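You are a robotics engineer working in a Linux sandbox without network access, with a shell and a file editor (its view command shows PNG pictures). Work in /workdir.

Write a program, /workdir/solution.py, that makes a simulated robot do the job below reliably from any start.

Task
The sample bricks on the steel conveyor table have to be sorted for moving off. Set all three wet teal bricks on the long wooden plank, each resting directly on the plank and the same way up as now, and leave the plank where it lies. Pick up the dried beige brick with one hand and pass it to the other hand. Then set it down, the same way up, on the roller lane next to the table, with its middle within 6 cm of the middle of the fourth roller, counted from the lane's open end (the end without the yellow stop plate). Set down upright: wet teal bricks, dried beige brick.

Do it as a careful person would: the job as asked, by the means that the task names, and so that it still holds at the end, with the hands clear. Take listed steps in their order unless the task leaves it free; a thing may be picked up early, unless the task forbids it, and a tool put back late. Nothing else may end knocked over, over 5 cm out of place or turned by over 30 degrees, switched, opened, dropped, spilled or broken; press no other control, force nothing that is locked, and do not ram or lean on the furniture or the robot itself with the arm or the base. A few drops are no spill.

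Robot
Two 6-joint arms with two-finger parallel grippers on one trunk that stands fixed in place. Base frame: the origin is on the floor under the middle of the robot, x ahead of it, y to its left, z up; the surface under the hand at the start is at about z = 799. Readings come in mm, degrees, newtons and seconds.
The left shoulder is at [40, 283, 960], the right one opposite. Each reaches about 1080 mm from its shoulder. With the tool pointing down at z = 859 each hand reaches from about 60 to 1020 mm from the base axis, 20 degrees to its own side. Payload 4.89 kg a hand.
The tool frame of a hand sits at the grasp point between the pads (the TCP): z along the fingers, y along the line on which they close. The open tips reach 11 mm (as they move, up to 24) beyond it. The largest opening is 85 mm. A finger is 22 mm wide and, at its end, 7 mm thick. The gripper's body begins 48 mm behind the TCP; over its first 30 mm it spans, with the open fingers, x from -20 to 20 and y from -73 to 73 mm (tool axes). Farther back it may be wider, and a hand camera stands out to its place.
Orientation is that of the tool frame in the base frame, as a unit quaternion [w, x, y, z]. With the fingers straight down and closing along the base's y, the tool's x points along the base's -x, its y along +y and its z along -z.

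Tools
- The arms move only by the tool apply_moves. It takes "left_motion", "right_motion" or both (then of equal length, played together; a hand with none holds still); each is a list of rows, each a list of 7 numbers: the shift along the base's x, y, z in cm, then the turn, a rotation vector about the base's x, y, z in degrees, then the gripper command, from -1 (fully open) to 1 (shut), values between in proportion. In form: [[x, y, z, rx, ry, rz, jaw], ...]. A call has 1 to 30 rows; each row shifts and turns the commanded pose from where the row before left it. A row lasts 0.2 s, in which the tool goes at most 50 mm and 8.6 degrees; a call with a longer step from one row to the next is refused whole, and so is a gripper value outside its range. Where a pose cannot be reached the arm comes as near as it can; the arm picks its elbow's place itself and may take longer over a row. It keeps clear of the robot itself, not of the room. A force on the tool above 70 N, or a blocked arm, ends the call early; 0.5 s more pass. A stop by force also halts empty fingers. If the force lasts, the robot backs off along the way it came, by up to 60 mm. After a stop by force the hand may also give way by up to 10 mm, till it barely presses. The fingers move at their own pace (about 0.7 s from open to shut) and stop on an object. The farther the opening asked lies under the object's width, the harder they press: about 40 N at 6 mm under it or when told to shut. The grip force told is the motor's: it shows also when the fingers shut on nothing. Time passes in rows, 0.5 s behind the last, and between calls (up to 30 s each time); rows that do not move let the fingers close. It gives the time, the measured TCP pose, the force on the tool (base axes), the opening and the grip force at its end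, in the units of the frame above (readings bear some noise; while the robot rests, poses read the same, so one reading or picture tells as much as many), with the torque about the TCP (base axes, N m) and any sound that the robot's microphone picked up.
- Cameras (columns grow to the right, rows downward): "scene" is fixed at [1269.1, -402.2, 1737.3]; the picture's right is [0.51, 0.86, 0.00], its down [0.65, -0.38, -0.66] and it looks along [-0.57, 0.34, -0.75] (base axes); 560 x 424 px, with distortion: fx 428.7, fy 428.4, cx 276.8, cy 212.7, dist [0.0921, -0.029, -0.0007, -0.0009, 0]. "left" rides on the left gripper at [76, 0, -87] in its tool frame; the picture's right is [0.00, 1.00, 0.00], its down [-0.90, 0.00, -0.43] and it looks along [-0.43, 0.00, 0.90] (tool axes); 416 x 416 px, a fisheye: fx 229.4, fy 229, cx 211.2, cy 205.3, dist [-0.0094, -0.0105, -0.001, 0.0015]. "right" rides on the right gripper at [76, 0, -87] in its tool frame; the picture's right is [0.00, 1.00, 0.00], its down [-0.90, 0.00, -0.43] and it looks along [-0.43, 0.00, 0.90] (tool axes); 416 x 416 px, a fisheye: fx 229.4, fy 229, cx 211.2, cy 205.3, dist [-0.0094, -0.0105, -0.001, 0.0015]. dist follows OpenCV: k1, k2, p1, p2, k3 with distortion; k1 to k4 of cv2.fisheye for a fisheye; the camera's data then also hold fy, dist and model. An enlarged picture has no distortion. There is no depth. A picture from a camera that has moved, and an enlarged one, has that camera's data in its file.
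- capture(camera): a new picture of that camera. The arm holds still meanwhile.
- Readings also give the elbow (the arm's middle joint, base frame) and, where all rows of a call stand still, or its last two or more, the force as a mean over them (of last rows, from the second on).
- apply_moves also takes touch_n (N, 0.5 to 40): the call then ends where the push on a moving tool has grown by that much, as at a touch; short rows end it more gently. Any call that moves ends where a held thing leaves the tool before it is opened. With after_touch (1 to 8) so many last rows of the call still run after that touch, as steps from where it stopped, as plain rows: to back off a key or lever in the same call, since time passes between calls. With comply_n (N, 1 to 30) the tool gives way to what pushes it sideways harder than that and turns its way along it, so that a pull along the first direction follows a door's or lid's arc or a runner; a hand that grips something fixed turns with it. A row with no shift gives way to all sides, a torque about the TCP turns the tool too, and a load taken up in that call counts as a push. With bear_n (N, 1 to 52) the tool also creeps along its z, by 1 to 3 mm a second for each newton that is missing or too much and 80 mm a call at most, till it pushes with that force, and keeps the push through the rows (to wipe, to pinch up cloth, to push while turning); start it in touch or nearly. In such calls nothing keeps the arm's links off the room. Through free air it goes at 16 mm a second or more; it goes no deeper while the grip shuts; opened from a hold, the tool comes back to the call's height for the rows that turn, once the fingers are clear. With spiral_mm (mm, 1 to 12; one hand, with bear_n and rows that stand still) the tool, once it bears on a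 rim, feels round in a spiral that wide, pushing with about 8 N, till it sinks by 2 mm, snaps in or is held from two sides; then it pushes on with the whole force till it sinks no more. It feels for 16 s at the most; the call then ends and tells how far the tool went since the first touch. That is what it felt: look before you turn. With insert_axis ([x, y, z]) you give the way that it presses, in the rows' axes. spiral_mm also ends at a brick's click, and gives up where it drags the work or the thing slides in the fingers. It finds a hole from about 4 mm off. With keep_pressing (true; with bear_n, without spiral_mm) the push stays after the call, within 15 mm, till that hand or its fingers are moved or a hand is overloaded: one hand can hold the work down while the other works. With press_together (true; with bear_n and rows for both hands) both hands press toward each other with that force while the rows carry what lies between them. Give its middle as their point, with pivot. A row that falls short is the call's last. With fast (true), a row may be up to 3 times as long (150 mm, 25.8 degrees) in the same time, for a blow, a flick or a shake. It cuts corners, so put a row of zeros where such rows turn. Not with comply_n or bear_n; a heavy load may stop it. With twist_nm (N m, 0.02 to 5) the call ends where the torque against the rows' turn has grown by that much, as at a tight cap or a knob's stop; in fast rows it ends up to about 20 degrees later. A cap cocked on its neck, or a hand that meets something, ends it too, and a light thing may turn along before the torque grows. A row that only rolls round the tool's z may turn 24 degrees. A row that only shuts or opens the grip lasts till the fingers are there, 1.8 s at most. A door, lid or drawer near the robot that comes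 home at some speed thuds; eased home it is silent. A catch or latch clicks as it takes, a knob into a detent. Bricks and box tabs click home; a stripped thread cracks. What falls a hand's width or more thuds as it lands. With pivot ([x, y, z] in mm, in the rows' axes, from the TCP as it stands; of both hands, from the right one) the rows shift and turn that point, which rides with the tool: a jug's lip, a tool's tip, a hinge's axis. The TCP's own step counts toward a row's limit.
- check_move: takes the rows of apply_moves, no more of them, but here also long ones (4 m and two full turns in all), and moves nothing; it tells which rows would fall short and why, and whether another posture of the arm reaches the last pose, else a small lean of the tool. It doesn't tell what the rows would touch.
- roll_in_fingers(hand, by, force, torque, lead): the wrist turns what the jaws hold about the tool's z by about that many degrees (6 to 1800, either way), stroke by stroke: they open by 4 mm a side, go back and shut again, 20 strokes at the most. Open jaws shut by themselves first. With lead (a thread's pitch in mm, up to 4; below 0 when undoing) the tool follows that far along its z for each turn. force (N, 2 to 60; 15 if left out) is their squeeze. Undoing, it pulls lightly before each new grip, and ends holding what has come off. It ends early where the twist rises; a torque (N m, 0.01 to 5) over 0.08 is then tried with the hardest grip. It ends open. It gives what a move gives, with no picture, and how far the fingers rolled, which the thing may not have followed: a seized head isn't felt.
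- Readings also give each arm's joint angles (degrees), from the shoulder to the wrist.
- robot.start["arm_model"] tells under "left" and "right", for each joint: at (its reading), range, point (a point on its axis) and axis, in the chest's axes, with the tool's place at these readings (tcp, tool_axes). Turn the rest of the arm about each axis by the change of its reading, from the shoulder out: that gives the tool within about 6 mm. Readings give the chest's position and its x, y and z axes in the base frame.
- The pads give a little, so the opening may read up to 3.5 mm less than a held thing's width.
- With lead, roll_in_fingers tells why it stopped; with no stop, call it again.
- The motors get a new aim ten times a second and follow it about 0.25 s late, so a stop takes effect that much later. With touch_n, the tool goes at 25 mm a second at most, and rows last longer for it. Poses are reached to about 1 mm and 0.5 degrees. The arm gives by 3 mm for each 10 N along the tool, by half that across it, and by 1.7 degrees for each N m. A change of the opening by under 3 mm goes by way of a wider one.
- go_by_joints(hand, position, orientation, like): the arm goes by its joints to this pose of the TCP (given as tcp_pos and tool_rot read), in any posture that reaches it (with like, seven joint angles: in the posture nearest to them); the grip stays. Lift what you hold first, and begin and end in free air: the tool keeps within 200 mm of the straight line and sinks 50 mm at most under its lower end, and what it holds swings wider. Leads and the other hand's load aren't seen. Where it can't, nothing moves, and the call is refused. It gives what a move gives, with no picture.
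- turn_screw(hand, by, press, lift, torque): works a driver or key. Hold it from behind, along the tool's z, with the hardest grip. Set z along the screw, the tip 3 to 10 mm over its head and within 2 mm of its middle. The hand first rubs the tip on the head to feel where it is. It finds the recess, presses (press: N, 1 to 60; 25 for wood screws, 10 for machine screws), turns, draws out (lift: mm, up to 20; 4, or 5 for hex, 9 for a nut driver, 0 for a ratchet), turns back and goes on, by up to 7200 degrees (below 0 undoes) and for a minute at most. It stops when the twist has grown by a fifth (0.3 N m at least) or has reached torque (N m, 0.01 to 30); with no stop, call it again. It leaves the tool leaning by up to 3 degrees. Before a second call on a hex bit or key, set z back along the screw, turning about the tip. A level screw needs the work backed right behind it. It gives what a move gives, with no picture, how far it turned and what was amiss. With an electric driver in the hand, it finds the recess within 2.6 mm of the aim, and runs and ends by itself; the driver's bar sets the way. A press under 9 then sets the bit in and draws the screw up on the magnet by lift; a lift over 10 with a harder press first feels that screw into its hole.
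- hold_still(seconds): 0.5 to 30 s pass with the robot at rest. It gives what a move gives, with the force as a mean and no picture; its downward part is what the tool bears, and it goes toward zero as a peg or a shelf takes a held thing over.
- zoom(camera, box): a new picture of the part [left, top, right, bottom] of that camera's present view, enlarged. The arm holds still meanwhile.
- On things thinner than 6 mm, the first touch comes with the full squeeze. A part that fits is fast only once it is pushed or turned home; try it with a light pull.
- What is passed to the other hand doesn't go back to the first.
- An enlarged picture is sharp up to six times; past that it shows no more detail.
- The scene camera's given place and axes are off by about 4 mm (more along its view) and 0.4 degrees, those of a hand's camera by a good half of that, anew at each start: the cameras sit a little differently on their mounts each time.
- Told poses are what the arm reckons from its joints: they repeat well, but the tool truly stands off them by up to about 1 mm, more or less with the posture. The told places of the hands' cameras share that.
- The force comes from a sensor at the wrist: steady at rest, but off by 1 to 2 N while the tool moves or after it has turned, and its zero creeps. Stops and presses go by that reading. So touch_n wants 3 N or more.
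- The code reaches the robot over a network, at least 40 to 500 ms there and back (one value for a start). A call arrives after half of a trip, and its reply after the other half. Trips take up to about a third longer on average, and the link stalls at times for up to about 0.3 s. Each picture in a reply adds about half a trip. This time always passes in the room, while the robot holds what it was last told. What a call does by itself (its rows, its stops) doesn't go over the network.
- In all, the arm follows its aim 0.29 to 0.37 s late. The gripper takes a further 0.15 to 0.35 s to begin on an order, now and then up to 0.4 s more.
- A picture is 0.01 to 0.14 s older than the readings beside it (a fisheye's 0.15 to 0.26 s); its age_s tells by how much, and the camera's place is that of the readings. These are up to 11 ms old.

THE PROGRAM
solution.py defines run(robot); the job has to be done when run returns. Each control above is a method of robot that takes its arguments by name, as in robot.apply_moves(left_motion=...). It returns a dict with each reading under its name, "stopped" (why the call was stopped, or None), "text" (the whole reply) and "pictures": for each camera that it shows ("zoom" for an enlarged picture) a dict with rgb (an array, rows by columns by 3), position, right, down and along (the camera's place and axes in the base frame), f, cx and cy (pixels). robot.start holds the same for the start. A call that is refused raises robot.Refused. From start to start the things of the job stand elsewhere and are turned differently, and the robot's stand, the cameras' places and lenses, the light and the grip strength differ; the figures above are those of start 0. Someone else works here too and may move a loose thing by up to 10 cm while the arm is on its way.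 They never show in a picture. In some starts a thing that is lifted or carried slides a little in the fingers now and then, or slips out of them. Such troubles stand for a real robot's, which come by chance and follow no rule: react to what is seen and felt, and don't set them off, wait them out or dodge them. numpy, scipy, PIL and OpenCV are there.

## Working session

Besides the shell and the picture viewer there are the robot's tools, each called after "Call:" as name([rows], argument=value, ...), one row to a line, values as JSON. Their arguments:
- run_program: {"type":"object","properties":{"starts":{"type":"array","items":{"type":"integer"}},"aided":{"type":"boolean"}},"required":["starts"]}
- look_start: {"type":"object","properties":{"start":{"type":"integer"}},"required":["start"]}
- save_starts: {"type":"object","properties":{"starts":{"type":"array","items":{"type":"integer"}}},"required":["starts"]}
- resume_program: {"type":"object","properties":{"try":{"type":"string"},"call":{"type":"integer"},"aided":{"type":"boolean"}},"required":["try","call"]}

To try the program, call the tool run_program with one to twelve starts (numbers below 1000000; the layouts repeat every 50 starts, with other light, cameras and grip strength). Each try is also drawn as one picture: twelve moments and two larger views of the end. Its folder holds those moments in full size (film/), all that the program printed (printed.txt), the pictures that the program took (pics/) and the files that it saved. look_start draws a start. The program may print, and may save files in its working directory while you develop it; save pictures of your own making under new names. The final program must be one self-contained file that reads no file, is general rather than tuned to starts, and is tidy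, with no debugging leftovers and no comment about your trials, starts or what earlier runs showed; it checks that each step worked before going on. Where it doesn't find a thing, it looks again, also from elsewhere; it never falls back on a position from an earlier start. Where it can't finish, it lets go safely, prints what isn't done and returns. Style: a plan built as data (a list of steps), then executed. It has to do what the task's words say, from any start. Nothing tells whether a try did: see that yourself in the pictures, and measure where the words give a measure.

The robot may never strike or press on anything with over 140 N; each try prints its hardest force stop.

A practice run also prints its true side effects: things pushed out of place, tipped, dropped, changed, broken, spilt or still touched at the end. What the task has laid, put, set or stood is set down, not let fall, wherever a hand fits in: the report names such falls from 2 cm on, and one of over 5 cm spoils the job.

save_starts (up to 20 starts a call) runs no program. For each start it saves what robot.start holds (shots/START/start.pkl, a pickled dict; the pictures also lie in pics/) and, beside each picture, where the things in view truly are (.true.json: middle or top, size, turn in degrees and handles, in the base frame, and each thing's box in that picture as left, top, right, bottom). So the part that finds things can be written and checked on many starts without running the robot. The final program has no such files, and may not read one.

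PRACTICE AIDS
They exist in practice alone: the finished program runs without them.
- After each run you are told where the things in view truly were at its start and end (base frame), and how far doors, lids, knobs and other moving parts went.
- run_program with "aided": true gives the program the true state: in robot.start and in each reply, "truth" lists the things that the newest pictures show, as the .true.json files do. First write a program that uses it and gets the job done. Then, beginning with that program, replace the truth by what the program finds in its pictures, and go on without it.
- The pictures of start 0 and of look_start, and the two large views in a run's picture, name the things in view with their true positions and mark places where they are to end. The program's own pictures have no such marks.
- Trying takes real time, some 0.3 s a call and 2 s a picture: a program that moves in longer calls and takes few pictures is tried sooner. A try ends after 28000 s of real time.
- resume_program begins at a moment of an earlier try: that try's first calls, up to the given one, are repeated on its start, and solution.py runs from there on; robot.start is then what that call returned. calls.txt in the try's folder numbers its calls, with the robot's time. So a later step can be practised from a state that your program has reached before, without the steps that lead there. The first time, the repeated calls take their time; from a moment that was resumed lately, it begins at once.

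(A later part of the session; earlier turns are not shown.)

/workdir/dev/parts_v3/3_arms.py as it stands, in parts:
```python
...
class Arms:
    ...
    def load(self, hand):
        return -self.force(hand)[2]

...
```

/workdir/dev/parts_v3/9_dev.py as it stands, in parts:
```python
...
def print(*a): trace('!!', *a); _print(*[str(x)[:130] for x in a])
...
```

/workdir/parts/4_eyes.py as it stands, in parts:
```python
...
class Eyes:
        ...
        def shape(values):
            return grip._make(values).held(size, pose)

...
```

```bash
cd /workdir; cat parts/5_steps.py
```

```text
# ---------------------------------------------------------------- the job
# The dried brick is pinched from above beside its middle, so that there is room for both hands.
# The fingers point at its middle, and it is carried tilted so that it hangs straight below them.
# Fingers too weak for that carry it by its middle hole instead, each hand from its own side.

HANG = Grip(along=100.0, height=94.0, lean=27.0)
HOOKS = {"left": Hook(across=25.0, yaw=0.0, roll=-90.0), "right": Hook(across=-26.0, yaw=0.0, roll=90.0)}
OFFER_ROLL, CARRY_ROLL = -12.0, -25.0
HOOK_ROOM = 10.0  # a hooked brick is set this far off the lane's middle, for the hand to draw off inside the rail
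WEAK_SQUEEZE = 27.0
CARRY_GAP = 22.0
LEAST_DEPTH = 11.0
PARKED = [520, 450, 1250, 0, 0, 0]
# An arm gives under load: a hand aims higher as it takes weight on, and lower as it sheds it.
LIFT_SAG = 6.0
SWING_SAG = {"left": -3.0, "right": 5.0}


def hanging(xy, yaw, lowest, tilt, roll=0.0):
    """The dried brick with its front end lowered by tilt."""
    brick = Box(DRY, *xy, 0, yaw, -tilt, roll)
    return brick._replace(z=lowest - brick.bottom)


class Job:
    """What is known of the job's state, and the steps that take it further."""

    def __init__(self, robot):
        self.arms = Arms(robot)
        self.eyes = Eyes(robot, self.arms)
        self.scene = None
        self.known_table = np.zeros((0, 2))
        self.grips = {}
        self.squeeze, self.pinches = np.inf, 0
        self.weak = self.passed = self.set_down = False

    @property
    def loaded(self):
        return [brick for brick in self.scene.wet if brick.bottom > TABLE + PLANK[2] / 2]

    @property
    def delivered(self):
        return self.set_down and np.linalg.norm(self.scene.dry.xy - self.scene.roller) < 40

    @property
    def carrier(self):
        """The left hand picks the dried brick up; once it has been passed on, only the right one does."""
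        return "right" if self.passed else "left"

    @property
    def aisle(self):
        """Up to this x the dried brick's middle can go, turned any way, past the plank and the bricks on it."""
        return min(box.corners[:, 0].min() for box in (*self.scene.wet, self.scene.plank)) - 165

    def look_over(self):
        """Finds all things anew. The table is known to reach as far as they have been seen to stand on it."""
        scene = self.scene = self.eyes.survey()
        corners = np.vstack([box.corners[:, :2] for box in (*scene.wet, scene.plank)])
        beside_lane = scene.lane.corners[:, 0].min(), scene.plank.y
        points = np.vstack([self.known_table, corners, scene.dry.corners[:, :2].clip([-np.inf, corners[:, 1].min()]),
                            beside_lane])
        self.known_table = np.array([points.min(0), points.max(0)])
        if not self.passed:
            self.weak |= self.pinches >= (2 if self.squeeze < WEAK_SQUEEZE else 4)

    # -- holding

    def take_hold(self, hand, brick, grip):
        """Closes a hand on a resting brick, looking at it twice on the way. Returns the brick as last seen."""
        self.arms.travel({hand: backed(grip.on(brick), 130)})
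        brick = self.eyes.check_brick(hand, brick)
        self.arms.move({hand: [backed(grip.on(brick), 55)]})
        brick = self.eyes.check_brick(hand, brick)
        self.close_on(hand, brick, grip)
        return brick

    def close_on(self, hand, brick, grip):
        self.arms.open_around(hand, grip.width(brick.size))
        self.arms.move({hand: [backed(grip.on(brick), 40), grip.on(brick)]}, speed=5, touch_n=7)
        self.arms.set_jaw(hand, SHUT)
        if abs(self.arms.width(hand) - grip.width(brick.size)) > 7:
            raise Trouble("the fingers did not close on the brick")
        self.grips[hand], self.squeeze = grip, self.arms.squeeze(hand)

    def require_load(self, hand, least):
        if not self.arms.holds(hand) or self.arms.load(hand) < least:
            raise Trouble("the brick no longer hangs in the hand")

    def check_grip(self, hand, size, least_depth, *cameras):
        """Looks at a hold. The right hand keeps a hooked brick in any case: its wrist cannot go low over the table."""
        grip = self.grips[hand] = self.eyes.check_grip(hand, size, self.grips[hand], *cameras)
        if grip.depth(size) < least_depth and not (hand == "right" and isinstance(grip, Hook)):
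            raise Trouble("the brick has slid to the finger tips and needs a new grip")
        return grip

    def persist(self, hand, size, motion):
        """Makes a motion with a held brick. A slide in the fingers stops it; it goes on with the grip as it is then."""
        for _ in range(5):
            with suppress(Trouble):
                return motion(self.grips[hand])
            self.require_load(hand, 0)
            self.check_grip(hand, size, -np.inf)
        raise Trouble("the hand keeps being stopped")

    def put_down(self, hand):
        self.arms.relax(hand, rounds=25)
        self.arms.release(hand)
        self.grips.pop(hand, None)

    def let_go(self):
        """Draws empty hands off first, then sets down what is still held."""
        arms = self.arms
        holders = sorted(filter(arms.holds, SIDE), key=arms.load)
        for hand in [hand for hand in SIDE if hand not in holders] + holders:
            with suppress(Trouble):
                if hand in holders[-1:]:
                    self.level(hand)
                    self.put_down(hand)
                elif arms.jaw[hand] != OPEN or arms.pose(hand)[2] < CLEAR_HEIGHT + 100:
                    arms.release(hand)
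        self.grips.clear()

    def level(self, hand):
        """Turns a hand that holds a brick from the side level, and with it the brick upright."""
        grip = self.grips.get(hand)
        if isinstance(grip, Hook):
            with suppress(Trouble):
                self.arms.move({hand: [grip.on(self.held(hand)._replace(roll=-grip.slack))]}, speed=8)

    # -- the wet bricks

    def load_wet_brick(self):
        """Wheels one more wet brick up to the plank and over its edge, and rocks it down onto it."""
        scene, arms, hand = self.scene, self.arms, "left"
        waiting = [brick for brick in scene.wet if brick.bottom < TABLE + PLANK[2] / 2]
        plan = plan_hauls(waiting, self.loaded, scene.plank, [scene.dry, scene.lane], self.known_table + [[-3], [0]])
        if not plan:
            raise Trouble("no way leads to a free place on the plank")
        haul, tilt = plan[0], travel_tilt(plan[0].brick)
        brick = self.take_hold(hand, haul.brick, haul.grip)

        rise = np.linspace(brick.tilt, tilt, 5)
        arms.move({hand: [lifted(haul.grip.pose(brick.rear[:2], brick.yaw, t), min(t, 5)) for t in rise]}, speed=7)
        self.require_load(hand, 8)
        way = fine(haul.route + np.r_[brick.rear[:2] - haul.route[0, :2], 0])
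        for leg in np.array_split(way, math.ceil(len(way) / 14)):
            arms.move({hand: self.grips[hand].pose(leg[:, :2], leg[:, 2], tilt)}, speed=14)
            self.require_load(hand, 8)
            grip = self.check_grip(hand, WET, LEAST_DEPTH)

        self.eyes.check_plank(hand, [*self.eyes.others(brick), grip.held(WET, arms.pose(hand))])
        arms.move({hand: ramp(scene.plank, way[-1, :2], grip, haul.overhang, tilt)}, speed=12)
        self.require_load(hand, 8)
        arms.move({hand: rock_down(scene.plank, way[-1, :2], grip, haul.overhang, haul.lean)}, speed=7)
        self.put_down(hand)

    # -- the dried brick

    def held(self, hand):
        return self.grips[hand].held(DRY, self.arms.pose(hand))

    def carry(self, hand, xy, yaw, lowest, roll=0.0, least_depth=-np.inf, speed=12):
        """Takes the hanging brick to a place, and looks at the grip after each leg of the way."""
        brick = self.held(hand)
        legs = math.ceil(np.linalg.norm(np.r_[xy - brick.xy, 4 * (yaw - brick.yaw), 1]) / 320)
        for *place, heading in np.linspace(placing(brick), [*xy, yaw], legs + 1)[1:]:
            self.persist(hand, DRY, lambda grip: self.arms.move(
                {hand: [grip.on(hanging(place, heading, lowest, grip.lean, roll - grip.slack))]}, speed))
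            self.require_load(hand, 16)
            self.check_grip(hand, DRY, least_depth)

    def carry_to_aisle(self):
        brick = self.held("left")
        self.carry("left", (min(brick.x, self.aisle), brick.y), brick.yaw, TABLE + CARRY_GAP, least_depth=3)

    def offered(self):
        """The brick in the left hand, and the hold that the right hand is to take on it."""
        brick, grip = self.held("left"), self.grips["left"]
        if isinstance(grip, Hook):
            return brick, HOOKS["right"]._replace(roll=HOOKS["right"].roll + grip.slack)
        return brick.facing(90), HANG

    def join_in(self):
        """Closes the right hand on the brick that the left one holds."""
        brick, grip = self.offered()
        self.arms.travel({"right": backed(grip.on(brick), 130)})
        self.arms.move({"right": [backed(grip.on(brick), 55)]})
        self.require_load("left", 16)
        self.check_grip("left", DRY, -3, "right")
        self.close_on("right", *self.offered())

    def leave_to_right(self):
        """The left hand gives up the weight, lets go and draws off."""
        arms = self.arms
        arms.relax("left")
        self.require_load("right", 14)
        arms.open_around("left", arms.width("left"))
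        del self.grips["left"]
        self.require_load("right", 16)
        self.passed = True
        pose = arms.pose("left")
        for goal, speed in ((lifted(backed(pose, 55), 3), 10), (lifted(backed(pose, 130), 30), 25), (PARKED, 40)):
            self.persist("right", DRY, lambda _: arms.move({"left": [goal]}, speed))
        arms.jaw["left"] = OPEN
        self.check_grip("right", DRY, 0)

    def set_on_lane(self, goal, roll):
        """Takes the brick along the aisle and over the lane's rail, sets its low edge down and tips it upright."""
        def over_goal(*lean):
            corner = DRY * [0.5, 0.5, -0.5]
            return goal + (corner - corner @ hanging(goal, 0, 0, *lean).axes)[:2]

        brick, lane = self.held("right"), self.scene.lane
        self.carry("right", (brick.x, min(brick.y, lane.y + 340)), 0, RAIL_TOP, roll, 0)
        self.carry("right", (brick.x, min(brick.y, lane.y + 250)), 0, RAIL_TOP + CARRY_GAP, roll, 4)
        self.carry("right", over_goal(self.grips["right"].lean, roll), 0, RAIL_TOP + CARRY_GAP, roll)
        self.carry("right", over_goal(self.grips["right"].lean, roll), 0, TABLE + 12, roll, speed=4)
        grip = self.grips["right"]
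        leans = np.linspace([grip.lean, roll - grip.slack], 0, 7)
        self.arms.move({"right": [grip.on(hanging(over_goal(*lean), 0, TABLE + 1, *lean)) for lean in leans]}, speed=6)
        self.put_down("right")
        self.set_down = True

    # -- the dried brick, pinched from above

    def pinch_dried_brick(self):
        hand, wanted = self.carrier, 0 if self.passed else -90
        options = []
        for yaw in (wrap(self.scene.dry.yaw), wrap(self.scene.dry.yaw + 180)):
            brick = self.scene.dry.facing(yaw)
            poses = HANG.on(brick), backed(HANG.on(brick), 130), HANG.on(hanging(brick.xy, yaw, RAIL_TOP, HANG.lean))
            if spare_reach(hand, poses).min() > 16:
                camera = strip(brick.xy, yaw, -170, 0, 80)
                crowded = min(gap(camera, other.footprint) for other in self.scene.wet) < 10
                options.append((crowded, abs(yaw - wanted), yaw))
        self.set_down, self.pinches = False, self.pinches + 1
        if not options:
            raise Trouble("the dried brick is out of reach")
        brick = self.take_hold(hand, self.scene.dry.facing(min(options)[2]), HANG)
        rise = [HANG.on(hanging(brick.xy, brick.yaw, TABLE + LIFT_SAG, t)) for t in np.linspace(0, HANG.lean, 7)]
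        self.arms.move({hand: rise}, speed=6)
        self.carry(hand, brick.xy, brick.yaw, TABLE + CARRY_GAP, least_depth=0, speed=3)

    def swing_over(self, brick):
        """Both hands turn the brick about its middle, till it hangs straight below the right one."""
        angles = np.linspace(0, -self.arms.pose("right")[4], 13)
        swings = Rotation.from_rotvec(angles[:, None] * brick.axes[1], degrees=True)
        paths = {}
        for hand in SIDE:
            pose = self.arms.pose(hand)
            places = brick.middle + swings.apply(pose[:3] - brick.middle)
            places[:, 2] += SWING_SAG[hand] * angles / (2 * HANG.lean)
            paths[hand] = np.c_[places, (swings * turn(pose)).as_euler("ZYX", degrees=True)]
        self.arms.move(paths, speed=14)

    def pass_pinched_brick(self):
        """The hands meet low over the free front of the table, hold the brick together, and swing it over."""
        self.carry_to_aisle()
        self.carry("left", (min(self.aisle, 560), self.scene.lane.y + 400), -90, RAIL_TOP, least_depth=3)
        self.join_in()
        brick = self.held("right")
        self.persist("right", DRY, lambda _: self.swing_over(brick))
        self.leave_to_right()

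    def set_pinched_brick(self):
        self.set_on_lane(self.scene.roller, 0)

    # -- the dried brick, hooked by its middle hole

    def can_hook(self):
        """Whether a level hand can get at the brick's side."""
        hand, brick = self.carrier, self.scene.dry.facing(0)
        pose, room = HOOKS[hand].on(brick), strip(brick.xy, brick.yaw + 90 * SIDE[hand], 0, 450, 200)
        return (abs(brick.yaw) < 30 and spare_reach(hand, [pose, backed(pose, 130)]).min() > 16
                and all(gap(room, box.footprint) > 0 for box in (*self.scene.wet, self.scene.plank)))

    def turn_dried_brick(self):
        """Slides the brick round on the table, bearing a part of its weight."""
        hand, grip = self.carrier, Grip(DRY[0] / 2, DRY[2] - GRIP_DEPTH, 0)
        brick = self.take_hold(hand, self.scene.dry.facing(0), grip)
        clear = brick._replace(x=min(brick.x, self.aisle + 20, 560))
        y, yaw = (self.scene.lane.y + 270, 15) if self.passed else (np.clip(brick.y, 380, 600), 0)
        way = brick, clear, clear._replace(y=y, yaw=yaw)
        self.arms.move({hand: [lifted(grip.on(box), LIFT_SAG) for box in way]}, speed=10)
        self.put_down(hand)

    def hook_dried_brick(self):
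        self.set_down = False
        brick = self.take_hold(self.carrier, self.scene.dry.facing(0), HOOKS[self.carrier])
        self.carry(self.carrier, brick.xy, brick.yaw, TABLE + CARRY_GAP, least_depth=0, speed=3)

    def pass_hooked_brick(self):
        """The brick is offered leaning toward the right hand, which keeps that arm's wrist off the table."""
        self.carry_to_aisle()
        self.carry("left", (min(self.aisle, 520), 250), 0, TABLE + 45, OFFER_ROLL, least_depth=2)
        self.join_in()
        self.leave_to_right()

    def set_hooked_brick(self):
        """On the way the brick leans, so that it hangs below the fingers and the wrist is clear of its dead point."""
        self.set_on_lane(self.scene.roller + [0, HOOK_ROOM], CARRY_ROLL)


Step = namedtuple("Step", "what action is_done")

WET_STEPS = [
    Step("set the first wet brick on the plank", Job.load_wet_brick, lambda job: len(job.loaded) >= 1),
    Step("set the second wet brick on the plank", Job.load_wet_brick, lambda job: len(job.loaded) >= 2),
    Step("set the third wet brick on the plank", Job.load_wet_brick, lambda job: len(job.loaded) >= 3),
]
PLAN = WET_STEPS + [
    Step("pick up the dried brick", Job.pinch_dried_brick, lambda job: job.grips or job.delivered),
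    Step("pass the dried brick to the other hand", Job.pass_pinched_brick, lambda job: job.passed),
    Step("set the dried brick on the fourth roller", Job.set_pinched_brick, lambda job: job.delivered),
]
PLAN_FOR_WEAK_FINGERS = WET_STEPS + [
    Step("turn the dried brick", Job.turn_dried_brick, lambda job: job.grips or job.delivered or job.can_hook()),
    Step("pick up the dried brick", Job.hook_dried_brick, lambda job: job.grips or job.delivered),
    Step("pass the dried brick to the other hand", Job.pass_hooked_brick, lambda job: job.passed),
    Step("set the dried brick on the fourth roller", Job.set_hooked_brick, lambda job: job.delivered),
]
MOST_TURNS, MOST_SETBACKS = 40, 9


def run(robot):
    job, to_do, setbacks = Job(robot), PLAN, Counter()
    for _ in range(MOST_TURNS):
        try:
            if not job.grips:
                job.look_over()
            to_do = [step for step in (PLAN_FOR_WEAK_FINGERS if job.weak else PLAN) if not step.is_done(job)]
            if not to_do:
                return
            to_do[0].action(job)
        except (Trouble, robot.Refused) as trouble:
            print(f"While trying to {to_do[0].what}: {trouble}")
            job.let_go()
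            setbacks[to_do[0]] += 1
            if setbacks[to_do[0]] == MOST_SETBACKS:
                break
    job.let_go()
    print("Not done:", "; ".join(step.what for step in to_do))
```

Call:
resume_program(try="027_start75", call=134, aided=true)

```text
start 75: the program ran to its end; ended at 391 s after 71 calls; force stops 0; side effects: none; picture: runs/028_start75/film.png
truly, at the start (base frame, mm): wet brick middle [642.0, 369.0, 860.0], turned -87.0 degrees; wooden plank middle [780.0, 181.0, 811.0], turned 0.0 degrees; wet brick middle [509.0, -72.0, 860.0], turned -3.0 degrees; wet brick middle [498.0, 69.0, 860.0], turned 22.0 degrees; dried brick middle [491.0, 494.0, 856.0], turned -119.0 degrees; roller lane top [520.0, -380.0, 800.0], turned -90.0 degrees; fifth lane roller middle [601.0, -380.0, 780.0], turned to 0.0 degrees (shut 0.0, open 360.0); fourth lane roller middle [557.0, -380.0, 780.0], turned to 0.0 degrees (shut 0.0, open 360.0); sixth lane roller middle [645.0, -380.0, 780.0], turned to 0.0 degrees (shut 0.0, open 360.0); third lane roller middle [513.0, -380.0, 780.0], turned to 0.0 degrees (shut 0.0, open 360.0); seventh lane roller middle [689.0, -380.0, 780.0], turned to 0.0 degrees (shut 0.0, open 360.0); second lane roller middle [469.0, -380.0, 780.0], turned to 0.0 degrees (shut 0.0, open 360.0); eighth lane roller middle [733.0, -380.0, 780.0], turned to 0.0 degrees (shut 0.0, open 360.0); first lane roller middle [425.0, -380.0, 780.0], turned to 0.0 degrees (shut 0.0, open 360.0); ninth lane roller middle [777.0, -380.0, 780.0], turned to 0.0 degrees (shut 0.0, open 360.0); tenth lane roller middle [821.0, -380.0, 780.0], turned to 0.0 degrees (shut 0.0, open 360.0)
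truly, at the end (base frame, mm): wet brick middle [758.0, 285.0, 882.0], turned 0.0 degrees; wooden plank middle [780.0, 181.0, 811.0], turned 0.0 degrees; wet brick middle [757.0, -72.0, 882.0], turned 0.0 degrees; wet brick middle [758.0, 62.0, 882.0], turned 0.0 degrees; dried brick middle [559.0, -374.0, 856.0], turned 180.0 degrees; first lane roller middle [425.0, -380.0, 780.0], turned to -0.0 degrees (shut 0.0, open 360.0); second lane roller middle [469.0, -380.0, 780.0], turned to -0.0 degrees (shut 0.0, open 360.0); third lane roller middle [513.0, -380.0, 780.0], turned to -0.0 degrees (shut 0.0, open 360.0)
truly, parts that move: fifth lane roller turns from 0 (shut) to 360 (open) degrees: 0 at the start, 0 to 0 on the way, -0 at the end; fourth lane roller turns from 0 (shut) to 360 (open) degrees: 0 at the start, 0 to 0 on the way, -0 at the end; sixth lane roller turns from 0 (shut) to 360 (open) degrees: 0 at the start, 0 to 0 on the way, -0 at the end; third lane roller turns from 0 (shut) to 360 (open) degrees: 0 at the start, 0 to 0 on the way, -0 at the end; seventh lane roller turns from 0 (shut) to 360 (open) degrees: 0 at the start, 0 to 0 on the way, -0 at the end; second lane roller turns from 0 (shut) to 360 (open) degrees: 0 at the start, 0 to 0 on the way, -0 at the end; eighth lane roller turns from 0 (shut) to 360 (open) degrees: 0 at the start, 0 to 0 on the way, -0 at the end; first lane roller turns from 0 (shut) to 360 (open) degrees: 0 at the start, 0 to 0 on the way, -0 at the end
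```

```bash
cd /workdir; cut -c1-210 runs/028_start75/trace.txt; sed -n '128,138p' runs/027_start75/calls.txt | cut -c1-160
```

```text
272 survey [756.7  59.8 882. ] y0 e3 | [756.9 284.1 882. ] y-0 e1 | [755.7 -74.3 882. ] y0 e3 | [477.8 495.5 856.5] y3 e2 | [779.8 180.4 811. ] y0 e1 r4 [ 560. -384.] F0 [ 0 -1 -1] [1 0 0]
288 close_on l [474 576 892   3   0 -90] F [0 0 0] w 58.3 g 0 | [480 495 856] y-177 t0 in [  1  36 -81] 
291 close_on l [479 520 892   3   0 -90] F [ 0  0 -1] w 58.3 g 0 | [480 495 856] y-177 t0 in [  0  36 -25] 
294 close_on l [479 520 892   3   0 -90] F [ 0  1 -1] w 41.5 g 27 | [480 495 856] y-177 t0 in [  0  36 -25] 
297 carry l [478 521 915   3   0 -90] F [  0   0 -31] w 41.5 g 27 | [479 496 878] y-177 t0 in [  0  36 -25] 
   grip left [ 24.5   0.1 -89.2]  err [0.1 0.2 1.1] yaw 0.2 roll -0.4/0
300 carry l [462 520 914   3   0 -90] F [  1   1 -31] w 41.5 g 27 | [463 495 878] y-177 t0 in [  0  36 -25] 
   grip left [ 24.2   0.2 -89.2]  err [0.3 0.2 0.5] yaw 0.1 roll -0.9/0
307 carry l [ 464  283  938    0    0 -102] F [  0   0 -31] w 41.5 g 27 | [464 250 909] y180 t12 in [  0  36 -26] 
   grip left [ 28.9  -0.2 -82.5]  err [ 0.2 -6.5  5.4] yaw 0.2 roll -19.7/11
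   grip left [ 28.6  -0.4 -82.8]  err [ 0.2 -6.   5.1] yaw 0.4 roll -19.3/11
316 close_on r [465 177 969   0   0  78] F [ 2 -1 -2] w 58.0 g 0 | [464 250 909] y180 t11 in [  0 -43 -84] 
320 close_on r [464 231 956   0   0  78] F [0 0 0] w 58.0 g 0 | [464 250 909] y180 t11 in [  0 -42 -29] 
322 close_on r [465 229 953   0   0  77] F [ 0 -4 -3] w 41.5 g 27 | [463 251 911] y180 t12 in [ -1 -36 -30] 
324 relax l [ 463  284  936    0    0 -103] F [  2   4 -12] w 41.5 g 27 | [463 251 907] y179 t13 in [  0  36 -25] 
325 relax l [ 463  285  934    0    0 -104] F [ 1  3 -7] w 41.5 g 26 | [463 252 905] y179 t13 in [  0  36 -25] 
327 relax l [ 463  285  932    0    0 -104] F [ 2  4 -2] w 41.5 g 27 | [463 252 904] y179 t14 in [  0  35 -25] 
330 leave_to l [ 464  285  935    0    0 -105] F [0 0 0] w 57.7 g 0 | [463 253 909] y180 t14 in [  0  34 -24] 
333 leave_to l [ 464  337  915    0    0 -103] F [ 0  0 -1] w 57.7 g 0 | [463 252 908] y180 t16 in [ -1  25 -81] 
335 leave_to l [ 464  412  931    0    0 -105] F [ 0  0 -1] w 57.7 g 0 | [463 252 908] y180 t16 in [  -1   63 -148] 
339 leave_to l [ 520  450 1250    0    0    0] F [2 2 1] w 57.7 g 0 | [463 252 908] y180 t16 in [ -57 -196 -343] 
   grip right [-29.4  -0.5  95.1]  err [ 0.8 -3.7 -0.5] yaw 0.7 roll -18.3/16
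346 carry r [464 -52 943  -1   0  65] F [ -1   1 -24] w 41.9 g 27 | [463 -31 893] y179 t27 in [ -2 -36 -40] 
   grip right [-38.4  -0.1  90.9]  err [ 1.7 -1.4  0.9] yaw 0.6 roll -26.3/27
350 carry r [ 463 -153  973    0    0   66] F [  0   1 -30] w 41.9 g 26 | [ 462 -132  924] y179 t26 in [ -1 -36 -40] 
   grip right [-39.2   0.3  90.4]  err [ 2.2 -0.6  0.6] yaw 0.9 roll -24.6/26
357 carry r [ 559 -367  967    0    0   66] F [ -1   1 -30] w 41.9 g 27 | [ 558 -346  918] y180 t26 in [ -1 -36 -40] 
   grip right [-38.8   0.4  91.6]  err [ 1.3 -2.1  0.3] yaw -0.1 roll -26.0/26
361 carry r [ 560 -365  928    0    0   65] F [ -1   1 -30] w 41.9 g 27 | [ 559 -344  878] y180 t27 in [ -1 -37 -40] 
   grip right [-38.7   0.4  91.4]  err [ 1.1 -2.3  1. ] yaw -0.0 roll -26.4/27
368 set_on_l r [ 560 -412  893    0    0   91] F [  0   0 -24] w 42.5 g 26 | [ 559 -372  857] y180 t1 in [ -1 -37 -40] 
370 relax r [ 560 -415  891    0    0   92] F [ 4 -6  0] w 41.9 g 27 | [ 559 -374  856] y180 t0 in [ -1 -37 -39] 
372 relax r [ 560 -415  891    0    0   92] F [-1 -2  1] w 41.9 g 27 | [ 559 -374  856] y180 t0 in [ -1 -37 -39] 
375 release r [ 561 -415  892    1    0   91] F [-1  1  0] w 58.0 g 0 | [ 559 -374  856] y180 t0 in [ -1 -37 -40] 
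377 release r [ 561 -456  888    1    0   91] F [0 1 0] w 58.0 g 0 | [ 559 -374  856] y180 t0 in [ -1 -34 -81] 
379 release r [ 561 -466  910    1    0   91] F [0 0 0] w 58.0 g 0 | [ 559 -374  856] y180 t0 in [ -1 -57 -91] 
391 survey [757.6 284.5 882. ] y-0 e1 | [757.8  60.4 882. ] y0 e2 | [756.6 -73.8 882. ] y0 e2 | [ 558.2 -377.4  856.5] y-0 e4 | [781.3 180.9 811. ] y1 e1 r4 [ 560. -384.] F0 [ 0 -2  0] [-2  1  2]
128 250.2 s apply_moves
129 251.5 s apply_moves
130 253.1 s apply_moves
131 254.4 s apply_moves
132 256.8 s apply_moves
133 258.8 s apply_moves
134 260.5 s apply_moves
135 264.5 s apply_moves
136 264.6 s capture
137 264.7 s capture
138 268.3 s apply_moves
```

```bash
cd /workdir; cat dev/gset.py dev/gev.py; cat dev/sheet.py; ls dev
```

```text
"""collect check_grip events with mounts and truth"""
import sys, glob, pickle, re
from multiprocessing import Pool
src = ''.join(open(f'/workdir/parts/{n}.py').read() for n in '1_geometry 4a_vision 4_eyes'.split()); exec(src)
cv2.setNumThreads(1)
def view(e): return View(e['cam'], e['pic'], e['pose'][e['cam']] if e['cam'] in SIDE else None)
def one(run):
    L = pickle.load(open(run + '/log.pkl', 'rb'))['log']; E = Eyes(None, None); out = []; buf = []; k = 0; n_survey = 0
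    told = [l for l in open(run + '/trace.txt') if l.startswith('   grip')]; fresh = True
    while k < len(L):
        e = L[k]
        if e['tag'] == 'survey':
            buf.append(e); fresh = True
            if e['cam'] == 'scene':
                if n_survey < 5: E.make_out([view(x) for x in buf[-6:]])
                buf = []; n_survey += 1
            k += 1
        elif e['tag'] == 'check_grip':
            es = L[k:k + 2]; k += 2
            if k < len(L) and L[k]['tag'] == 'check_grip' and L[k]['t'] == e['t'] and L[k]['cam'] != e['cam']: es.append(L[k]); k += 1
            h = e['cam']; p = e['pose'][h]
            t = min([t for x in es for t in x['truth'] if 'brick' in t['name']], key=lambda t: np.linalg.norm(t['centre'] - p[:3]))
            got = list(map(float, re.findall(r'\[([^\]]*)\]', told[len(out)])[0].split()))
            out.append(dict(run=run[-11:], es=[{**x, 'truth': None} for x in es], hand=h, pose=p, t=t, mounts=E.fitter.mounts.copy(), cert=E.fitter.certainty.copy(), got=got, fresh=fresh or out[-1]['hand'] != h, width=e['width'][h], scene=[tuple(b) for b in E.scene.wet]))
            fresh = False
        else: k += 1
    return out
if __name__ == '__main__':
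    runs = [r for p in sys.argv[2:] for r in sorted(glob.glob(f'/workdir/runs/{p}*'))]
    with Pool(2) as P: S = sum(P.map(one, runs, 1), [])
    pickle.dump(S, open(sys.argv[1], 'wb')); print(len(S))
import sys, pickle
from multiprocessing import Pool
src = ''.join(open(f'/workdir/parts/{n}.py').read() for n in '1_geometry 4a_vision 4_eyes'.split()); exec(src)
cv2.setNumThreads(1); np.set_printoptions(precision=1, suppress=True, linewidth=200)
def view(e): return View(e['cam'], e['pic'], e['pose'][e['cam']] if e['cam'] in SIDE else None)
S = pickle.load(open('/tmp/gset.pkl', 'rb'))
for i, s in enumerate(S):
    p, t = s['pose'], s['t']; s['size'] = size = WET if 'wet' in t['name'] else DRY; s['i'] = i
    s['kind'] = 'wet' if size is WET else 'hook' if abs(p[5]) > 45 else 'pinch'
    yaw = p[3] + wrap(t['yaw'] - p[3], 90)
    if s['kind'] == 'hook':
        s['true'] = Hook.of(Box(size, *t['centre'], yaw, 0, -t['tilt']), p); s['got'] = Hook(*s['got']); nominal = Hook(25, 0, -90) if s['hand'] == 'left' else Hook(-26, 0, 90)
    else:
        s['true'] = Grip.of(Box(size, *t['centre'], p[3], t['tilt'] * (1 if size is WET else -1)), p); s['got'] = Grip(*s['got']); nominal = Grip(100, 94, 27) if size is DRY else Grip(min((212, 199, 187, 179), key=lambda a: abs(a - s['true'].along + 2)), 95, 0)
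    s['prior'] = nominal if s['fresh'] else S[i - 1]['true']
def eyes(s):
    class A:
        pose = lambda self, h: s['es'][0]['pose'][h]
        width = lambda self, h: s['width']
    E = Eyes(None, A()); E.fitter.mounts, E.fitter.certainty = s['mounts'], s['cert']; E.look = lambda *c: [view(e) for e in s['es']]
    return E
def rate(s, g, reaches=()):
    E = eyes(s); (b,), (r,) = E.fitter.fit(E.look(), [lambda v: g._make(v).held(s['size'], s['pose'])], [g], reaches=reaches)
    return round(r, 2), np.array(g.of(b, s['pose']))
if __name__ == '__main__':
    for s in S:
        d = np.array(s['got']) - s['true']
        if np.abs(d).max() > 5.5:
            print(s['i'], s['run'], s['kind'], s['hand'][0], len(s['es']), s['pose'].round()[[0, 1, 3, 5]], 'true', np.array(s['true']), 'err', d, 'r', rate(s, s['got'])[0], 'from true', *rate(s, s['true'], (3, 2, 2)))
import sys
from PIL import Image
import glob
fs=sorted(glob.glob(f'runs/{sys.argv[1]}/pics/*.png'))[eval('slice('+sys.argv[2]+')')]
print([f.split('/')[-1] for f in fs])
o=Image.new('RGB',(1400,425*((len(fs)+2)//3)))
for i,f in enumerate(fs):
    m=Image.open(f)
    if i%3==0: x=0
    o.paste(m,(x,425*(i//3))); x+=m.size[0]
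o.save('dev/v.png')
aided.py
bad_drop.pkl
bad_move.pkl
base.py
build.sh
cam.py
ctest.py
data.py
etest.py
exp1.py
exp2.py
exp3.py
exp4.py
exp5.py
final_v1.py
g2.py
g3.py
g4.py
gather.py
gev.py
grid.py
gsel.py
gset.py
gtest.py
gvar.py
hole.py
lane0.py
lane1.py
links.py
m0.png
m1.png
m2.png
m3.png
m4.png
o1.txt
o2.txt
p3.py
p4.py
parts_v1
parts_v2
parts_v3
plantest.py
plantest2.py
plantest3.py
ranks.py
sheet.py
sub.py
summ.py
sumry.sh
t.py
v.png
vtest.py
vtest2.py
```

```bash
cd /workdir; cat > dev/ov.py <<'E'
"""overlay: python dev/ov.py run t  -> views of the check_grip events at time t with truth (green)"""
import sys, pickle
src = ''.join(open(f'/workdir/parts/{n}.py').read() for n in '1_geometry 4a_vision 4_eyes'.split()); exec(src)
L = pickle.load(open(f'/workdir/runs/{sys.argv[1]}/log.pkl', 'rb'))['log']
print([(round(e['t']), e['tag'][:7], e['cam'][0]) for e in L])
es = [e for e in L if round(e['t']) in map(int, sys.argv[2].split(','))]
ims = []
for e in es:
    im = e['pic']['rgb'].copy(); im = cv2.resize(im, None, fx=1.3, fy=1.3, interpolation=cv2.INTER_CUBIC)
    ims.append(cv2.copyMakeBorder(im, 0, 560 - im.shape[0], 0, 0, cv2.BORDER_CONSTANT))
cv2.imwrite('/workdir/dev/v.png', np.hstack(ims)[..., ::-1])
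E
python3 dev/ov.py 028_start75 313,314,315
```

```text
[(264, 'survey', 'l'), (264, 'survey', 'r'), (268, 'survey', 'l'), (272, 'survey', 'l'), (272, 'survey', 'r'), (272, 'survey', 's'), (283, 'check_b', 'l'), (283, 'check_b', 's'), (285, 'check_b', 'l'), (285, 'check_b', 's'), (297, 'check_g', 'l'), (297, 'check_g', 's'), (300, 'check_g', 'l'), (300, 'check_g', 's'), (307, 'check_g', 'l'), (307, 'check_g', 's'), (314, 'check_g', 'l'), (314, 'check_g', 's'), (314, 'check_g', 'r'), (339, 'check_g', 'r'), (339, 'check_g', 's'), (346, 'check_g', 'r'), (346, 'check_g', 's'), (350, 'check_g', 'r'), (350, 'check_g', 's'), (357, 'check_g', 'r'), (357, 'check_g', 's'), (361, 'check_g', 'r'), (361, 'check_g', 's'), (383, 'survey', 'l'), (383, 'survey', 'r'), (387, 'survey', 'l'), (391, 'survey', 'l'), (391, 'survey', 'r'), (391, 'survey', 's')]
```

```bash
cd /workdir; python3 dev/ov.py 028_start75 314 >/dev/null
```

```text
(no output)
```

View /workdir/dev/v.png

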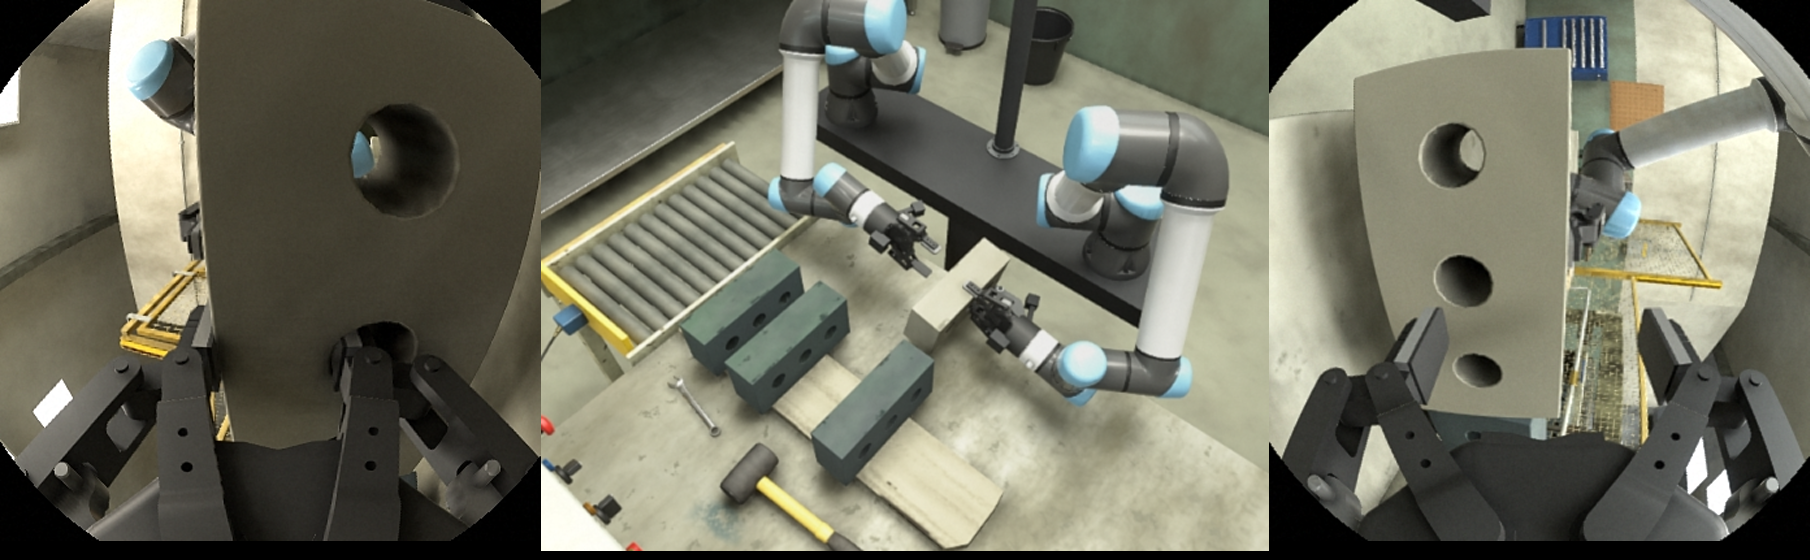

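```bash
cd /workdir; ls /tmp/gset.pkl; python3 dev/gset.py /tmp/gset_h.pkl 024 025 026 027 028 2>&1 | tail -3
```

```text
/tmp/gset.pkl
309
```

```bash
cd /workdir; sed -i "s#open('/tmp/gset.pkl'#open(__import__('os').environ.get('G', '/tmp/gset.pkl')#" dev/gev.py; cat > dev/g5.py <<'E'
import sys; sys.path.insert(0, '/workdir/dev')
from gev import *
for s in S:
    if s['kind'] == 'hook':
        print(s['i'], s['run'], s['hand'][0], len(s['es']), 'w', s['width'], 'roll', s['pose'][5].round(), 'true', np.array(s['true']), 'slack %.1f' % s['true'].slack, 'err', np.array(s['got']) - s['true'])
E
G=/tmp/gset_h.pkl python3 dev/g5.py | cut -c1-130
```

```text
3 /024_start1 l 2 w 42.0 roll -89.0 true [ 25.3   0.4 -88.4] slack 1.6 err [ 1.1 -0.3 -2.3]
4 /024_start1 l 2 w 42.0 roll -91.0 true [ 27.1   0.5 -90.8] slack -0.8 err [-0.1 -0.5  0.4]
5 /024_start1 l 2 w 46.5 roll -102.0 true [  29.7    0.3 -101.4] slack -11.4 err [-0.1  0.1  0.3]
6 /024_start1 l 2 w 49.2 roll -111.0 true [  32.     0.3 -110.1] slack -20.1 err [-1.   0.6  1.8]
7 /024_start1 l 2 w 49.2 roll -111.0 true [  32.7    0.5 -110.5] slack -20.5 err [-2.2  0.3  2.4]
8 /024_start1 l 2 w 49.2 roll -111.0 true [  31.6   -0.4 -109.2] slack -19.2 err [-0.6  1.1  1.4]
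9 /024_start1 l 2 w 49.2 roll -111.0 true [  32.4   -0.7 -109.2] slack -19.2 err [-1.1  1.3  1.4]
10 /024_start1 l 2 w 49.2 roll -111.0 true [  31.8    0.2 -108.1] slack -18.1 err [-0.9  0.3 -0.3]
18 /024_start3 l 2 w 41.9 roll -90.0 true [ 25.8  -0.3 -89.1] slack 0.9 err [ 1.1  0.4 -1.4]
19 /024_start3 l 2 w 41.9 roll -90.0 true [ 26.8  -0.3 -89.3] slack 0.7 err [-0.4  0.7 -1.5]
20 /024_start3 l 2 w 42.5 roll -103.0 true [ 20.8  -0.2 -92.1] slack -2.1 err [ 0.5 -0.4  1.2]
21 /024_start3 l 2 w 42.5 roll -103.0 true [ 21.3   0.  -91.9] slack -1.9 err [ 1.  -0.7  0.5]
22 /024_start3 l 3 w 42.5 roll -103.0 true [ 21.3   0.  -91.9] slack -1.9 err [-1.   0.2  0. ]
23 /024_start3 r 2 w 41.9 roll 78.0 true [-26.   -0.4  91.1] slack 1.1 err [ 0.8 -0.8 -2.2]
24 /024_start3 r 2 w 41.5 roll 64.0 true [-26.   -0.1  90.3] slack 0.3 err [ 1.6 -0.4 -0.9]
25 /024_start3 r 2 w 41.5 roll 65.0 true [-25.8  -0.3  90.5] slack 0.5 err [ 2.2  0.2 -1.3]
26 /024_start3 r 2 w 41.5 roll 74.0 true [-26.1  -0.9  90.4] slack 0.4 err [ 1.2  0.6 -0.9]
27 /024_start3 r 2 w 41.5 roll 90.0 true [-26.1  -0.5  90.8] slack 0.8 err [ 1.  -0.  -0.8]
32 024_start50 l 2 w 41.6 roll -90.0 true [ 25.7   0.8 -88.8] slack 1.2 err [-1.   0.2 -2. ]
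33 024_start50 l 2 w 41.6 roll -91.0 true [ 26.6   0.6 -91. ] slack -1.0 err [-1.9  0.1 -0.3]
34 024_start50 l 2 w 43.5 roll -103.0 true [ 27.5   0.3 -94.1] slack -4.1 err [-3.   0.8 -0.4]
35 024_start50 l 2 w 46.8 roll -107.0 true [  29.2    0.2 -101.5] slack -11.5 err [-4.3  2.7  0.5]
43 024_start57 l 2 w 41.7 roll -90.0 true [ 28.9   0.4 -88.8] slack 1.2 err [ 0.5 -0.7 -0.9]
44 024_start57 l 2 w 41.7 roll -90.0 true [ 29.4   0.4 -89.2] slack 0.8 err [ 0.5 -0.4 -0.7]
45 024_start57 l 2 w 41.7 roll -101.0 true [ 29.5  -0.4 -90.3] slack -0.3 err [2.  0.2 0.7]
46 024_start57 l 2 w 41.7 roll -102.0 true [ 29.9  -0.1 -91.1] slack -1.1 err [1.4 0.3 1.2]
47 024_start57 l 3 w 41.7 roll -102.0 true [ 30.   -0.1 -91.1] slack -1.1 err [0.8 0.2 0.8]
48 024_start57 r 2 w 41.7 roll 77.0 true [-28.3  -0.6  91.1] slack 1.1 err [ 2.2  0.4 -1.1]
49 024_start57 r 2 w 41.7 roll 65.0 true [-27.   -0.1  90.3] slack 0.3 err [ 1.9  0.6 -0.9]
50 024_start57 r 2 w 41.7 roll 65.0 true [-27.2  -0.6  90.6] slack 0.6 err [ 2.7  0.8 -1.2]
51 024_start57 r 2 w 41.7 roll 75.0 true [-27.3  -1.   90.6] slack 0.6 err [3.4 0.5 0.5]
52 024_start57 r 2 w 41.7 roll 91.0 true [-28.9  -0.3  92.5] slack 2.5 err [ 5.3 -0.1 -1.1]
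56 024_start60 l 2 w 41.5 roll -90.0 true [ 26.3   0.5 -89.5] slack 0.5 err [-0.7 -0.1 -0.7]
57 024_start60 l 2 w 41.5 roll -90.0 true [ 25.9   0.2 -89.4] slack 0.6 err [-0.3 -0.  -0.7]
58 024_start60 l 2 w 41.5 roll -102.0 true [ 26.9  -0.3 -90. ] slack 0.0 err [-1.8  1.2 -0.2]
59 024_start60 l 2 w 41.5 roll -103.0 true [ 25.9  -0.  -89.5] slack 0.5 err [2.5 0.1 1.2]
60 024_start60 l 3 w 41.5 roll -103.0 true [ 26.   -0.  -89.5] slack 0.5 err [ 2.1 -0.1  0.7]
61 024_start60 r 2 w 41.5 roll 75.0 true [-28.    1.1  90.5] slack 0.5 err [ 0.3  0.1 -2.8]
62 024_start60 r 2 w 41.5 roll 63.0 true [-28.4   1.1  90.2] slack 0.2 err [ 2.2 -0.5 -0.5]
63 024_start60 r 2 w 41.5 roll 65.0 true [-28.1   1.   90.5] slack 0.5 err [ 2.1 -0.2 -2.3]
64 024_start60 r 2 w 41.5 roll 74.0 true [-31.2   1.6  90.6] slack 0.6 err [ 2.4 -0.4 -0.5]
65 024_start60 r 2 w 41.5 roll 90.0 true [-30.9   1.1  90.4] slack 0.4 err [ 1.5 -0.3 -0.5]
70 024_start65 l 2 w 41.7 roll -90.0 true [ 26.7  -0.4 -90. ] slack -0.0 err [1.8 0.  0.7]
71 024_start65 l 2 w 41.7 roll -89.0 true [ 25.1  -0.4 -88.4] slack 1.6 err [ 1.3 -0.1 -1.6]
72 024_start65 l 2 w 41.7 roll -102.0 true [ 26.1   0.1 -89.8] slack 0.2 err [ 3.7 -0.1  0.7]
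73 024_start65 l 3 w 41.7 roll -102.0 true [ 25.7  -0.  -89.9] slack 0.1 err [ 1.4 -0.4  1. ]
74 024_start65 r 2 w 41.7 roll 76.0 true [-29.8   1.1  90.9] slack 0.9 err [ 2.4 -0.6 -3.1]
75 024_start65 r 2 w 41.7 roll 63.0 true [-36.6   0.6  91. ] slack 1.0 err [ 5.8 -0.2 -2.4]
76 024_start65 r 2 w 41.7 roll 64.0 true [-36.6   1.4  91. ] slack 1.0 err [10.  -1.8 -1.4]
77 024_start65 r 2 w 41.7 roll 75.0 true [-40.2   1.8  90.9] slack 0.9 err [ 4.9 -1.1 -2.3]
78 024_start65 r 2 w 41.7 roll 89.0 true [-39.6   1.2  90.9] slack 0.9 err [ 2.5 -0.4 -2. ]
79 /025_start1 l 2 w 41.5 roll -90.0 true [ 23.7   0.5 -88.8] slack 1.2 err [ 1.8 -0.1 -2.2]
80 /025_start1 l 2 w 41.5 roll -90.0 true [ 23.6   0.5 -88.8] slack 1.2 err [ 1.6 -0.  -2.2]
81 /025_start1 l 2 w 42.5 roll -102.0 true [ 24.8   0.7 -92.1] slack -2.1 err [ 1.7 -0.4 -0.1]
82 /025_start1 l 2 w 43.5 roll -103.0 true [ 26.2  -0.  -94.5] slack -4.5 err [1.1 0.4 0.4]
83 /025_start1 l 3 w 43.5 roll -103.0 true [ 26.3  -0.  -94.5] slack -4.5 err [ 0.5  0.3 -0.2]
84 /025_start1 r 2 w 41.5 roll 77.0 true [-29.1   0.9  91.3] slack 1.3 err [ 2.5 -0.6 -1.3]
85 /025_start1 r 2 w 41.5 roll 66.0 true [-28.5   0.2  90.5] slack 0.5 err [ 2.1  0.3 -0.1]
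86 /025_start1 r 2 w 41.5 roll 65.0 true [-28.6   0.4  90.8] slack 0.8 err [ 2.4  0.2 -1. ]
87 /025_start1 r 2 w 41.5 roll 76.0 true [-29.1   0.3  90.6] slack 0.6 err [ 2.2  0.6 -0.3]
88 /025_start1 r 2 w 42.8 roll 90.0 true [-29.6   1.   92.7] slack 2.7 err [ 2.4 -0.2 -0.1]
89 026_start50 l 2 w 41.6 roll -90.0 true [ 24.7   0.4 -88.6] slack 1.4 err [ 1.7  0.  -2.3]
90 026_start50 l 2 w 41.6 roll -90.0 true [ 25.    0.3 -89.2] slack 0.8 err [ 0.9 -0.3 -1.9]
91 026_start50 l 2 w 41.6 roll -101.0 true [ 24.9  -0.1 -90.4] slack -0.4 err [-3.4  2.5 -0.3]
92 026_start50 l 2 w 42.0 roll -102.0 true [ 25.5   0.2 -91.3] slack -1.3 err [ 5.3 -0.3  1.1]
93 026_start50 l 3 w 42.0 roll -102.0 true [ 25.7   0.2 -91.3] slack -1.3 err [4.3 0.2 0.9]
94 026_start50 r 2 w 41.6 roll 77.0 true [-30.   -0.3  91.1] slack 1.1 err [ 3.1 -0.7 -1.8]
95 026_start50 r 2 w 41.6 roll 65.0 true [-30.5   0.   90.2] slack 0.2 err [ 4.5 -0.1 -1.1]
96 026_start50 r 2 w 41.6 roll 65.0 true [-31.2  -0.2  90. ] slack -0.0 err [ 3.3  0.9 -2.1]
97 026_start50 r 2 w 41.6 roll 76.0 true [-30.7  -0.2  90.6] slack 0.6 err [ 2.   0.5 -1.2]
98 026_start50 r 2 w 43.5 roll 90.0 true [-31.8   0.2  95.2] slack 5.2 err [ 0.8 -0.2 -1.3]
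159 027_start69 l 2 w 41.6 roll -90.0 true [ 25.5   0.3 -89.6] slack 0.4 err [-0.3  0.1 -0.3]
160 027_start69 l 2 w 41.6 roll -90.0 true [ 25.8   0.3 -90.2] slack -0.2 err [-0.7  0.1  0.5]
161 027_start69 l 2 w 41.6 roll -102.0 true [ 25.5   0.5 -89.8] slack 0.2 err [ 1.2 -0.1  0.7]
162 027_start69 l 2 w 41.6 roll -103.0 true [ 24.2   0.2 -90.7] slack -0.7 err [1.1 0.3 1.4]
163 027_start69 l 3 w 41.6 roll -103.0 true [ 23.3   0.2 -90.7] slack -0.7 err [1.5 0.3 1. ]
164 027_start69 r 2 w 41.6 roll 77.0 true [-27.2   0.7  89.4] slack -0.6 err [ 1.2 -0.6 -0.9]
165 027_start69 r 2 w 41.6 roll 65.0 true [-26.8   0.2  89.3] slack -0.7 err [ 2.7  0.  -1.2]
166 027_start69 r 2 w 41.6 roll 66.0 true [-27.2   0.4  89.5] slack -0.5 err [ 2.5  0.1 -0.9]
167 027_start69 r 2 w 41.6 roll 75.0 true [-31.8   0.4  91.2] slack 1.2 err [ 3.1 -0.1 -2. ]
168 027_start69 r 2 w 41.6 roll 90.0 true [-31.6   0.1  90.8] slack 0.8 err [ 2.9  0.4 -1.2]
240 027_start75 l 2 w 41.5 roll -90.0 true [ 25.4   0.1 -89.7] slack 0.3 err [-1.1 -0.1  0.5]
241 027_start75 l 2 w 41.5 roll -90.0 true [ 25.5   0.1 -90. ] slack -0.0 err [-0.9 -0.1  0.8]
242 027_start75 l 2 w 41.5 roll -102.0 true [ 26.4  -0.2 -91. ] slack -1.0 err [ 2.6 -0.3  8.6]
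243 027_start75 l 3 w 41.5 roll -102.0 true [ 25.7  -0.1 -90.3] slack -0.3 err [ 0.8 -0.3  0.2]
244 027_start75 l 2 w 41.5 roll -90.0 true [ 24.7   0.3 -89.6] slack 0.4 err [ 1.1 -0.3  2. ]
245 027_start75 l 2 w 41.5 roll -90.0 true [ 25.5   0.4 -89.4] slack 0.6 err [ 0.6 -0.6  1.5]
246 027_start75 l 2 w 41.5 roll -102.0 true [ 25.4   0.5 -90.8] slack -0.8 err [ 0.8 -0.4  1.3]
247 027_start75 l 3 w 41.5 roll -102.0 true [ 25.5   0.6 -90.8] slack -0.8 err [ 0.6 -0.6  0.6]
248 027_start75 r 2 w 41.5 roll 78.0 true [-26.7   0.9  91. ] slack 1.0 err [ 0.6 -0.4 -0.9]
249 027_start75 r 2 w 41.9 roll 65.0 true [-41.1  -0.2  91.6] slack 1.6 err [ 1.1  0.3 -0.5]
300 028_start75 l 2 w 41.5 roll -90.0 true [ 24.9   0.2 -89.6] slack 0.4 err [-0.4 -0.1  0.4]
301 028_start75 l 2 w 41.5 roll -90.0 true [ 24.9   0.3 -90. ] slack -0.0 err [-0.7 -0.1  0.8]
302 028_start75 l 2 w 41.5 roll -102.0 true [ 26.5   0.  -91.2] slack -1.2 err [ 2.4 -0.2  8.7]
303 028_start75 l 3 w 41.5 roll -102.0 true [ 26.6   0.  -91.2] slack -1.2 err [ 2.  -0.4  8.4]
304 028_start75 r 2 w 42.8 roll 77.0 true [-31.4   0.3  92.8] slack 2.8 err [ 2.  -0.8  2.3]
305 028_start75 r 2 w 41.9 roll 65.0 true [-40.5   0.5  91.7] slack 1.7 err [ 2.1 -0.6 -0.8]
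306 028_start75 r 2 w 41.9 roll 66.0 true [-40.9   1.2  91.8] slack 1.8 err [ 1.7 -0.9 -1.4]
307 028_start75 r 2 w 41.9 roll 66.0 true [-40.8   0.3  91.7] slack 1.7 err [ 2.   0.1 -0.1]
308 028_start75 r 2 w 41.9 roll 65.0 true [-41.5   0.4  92. ] slack 2.0 err [ 2.8  0.  -0.6]
```

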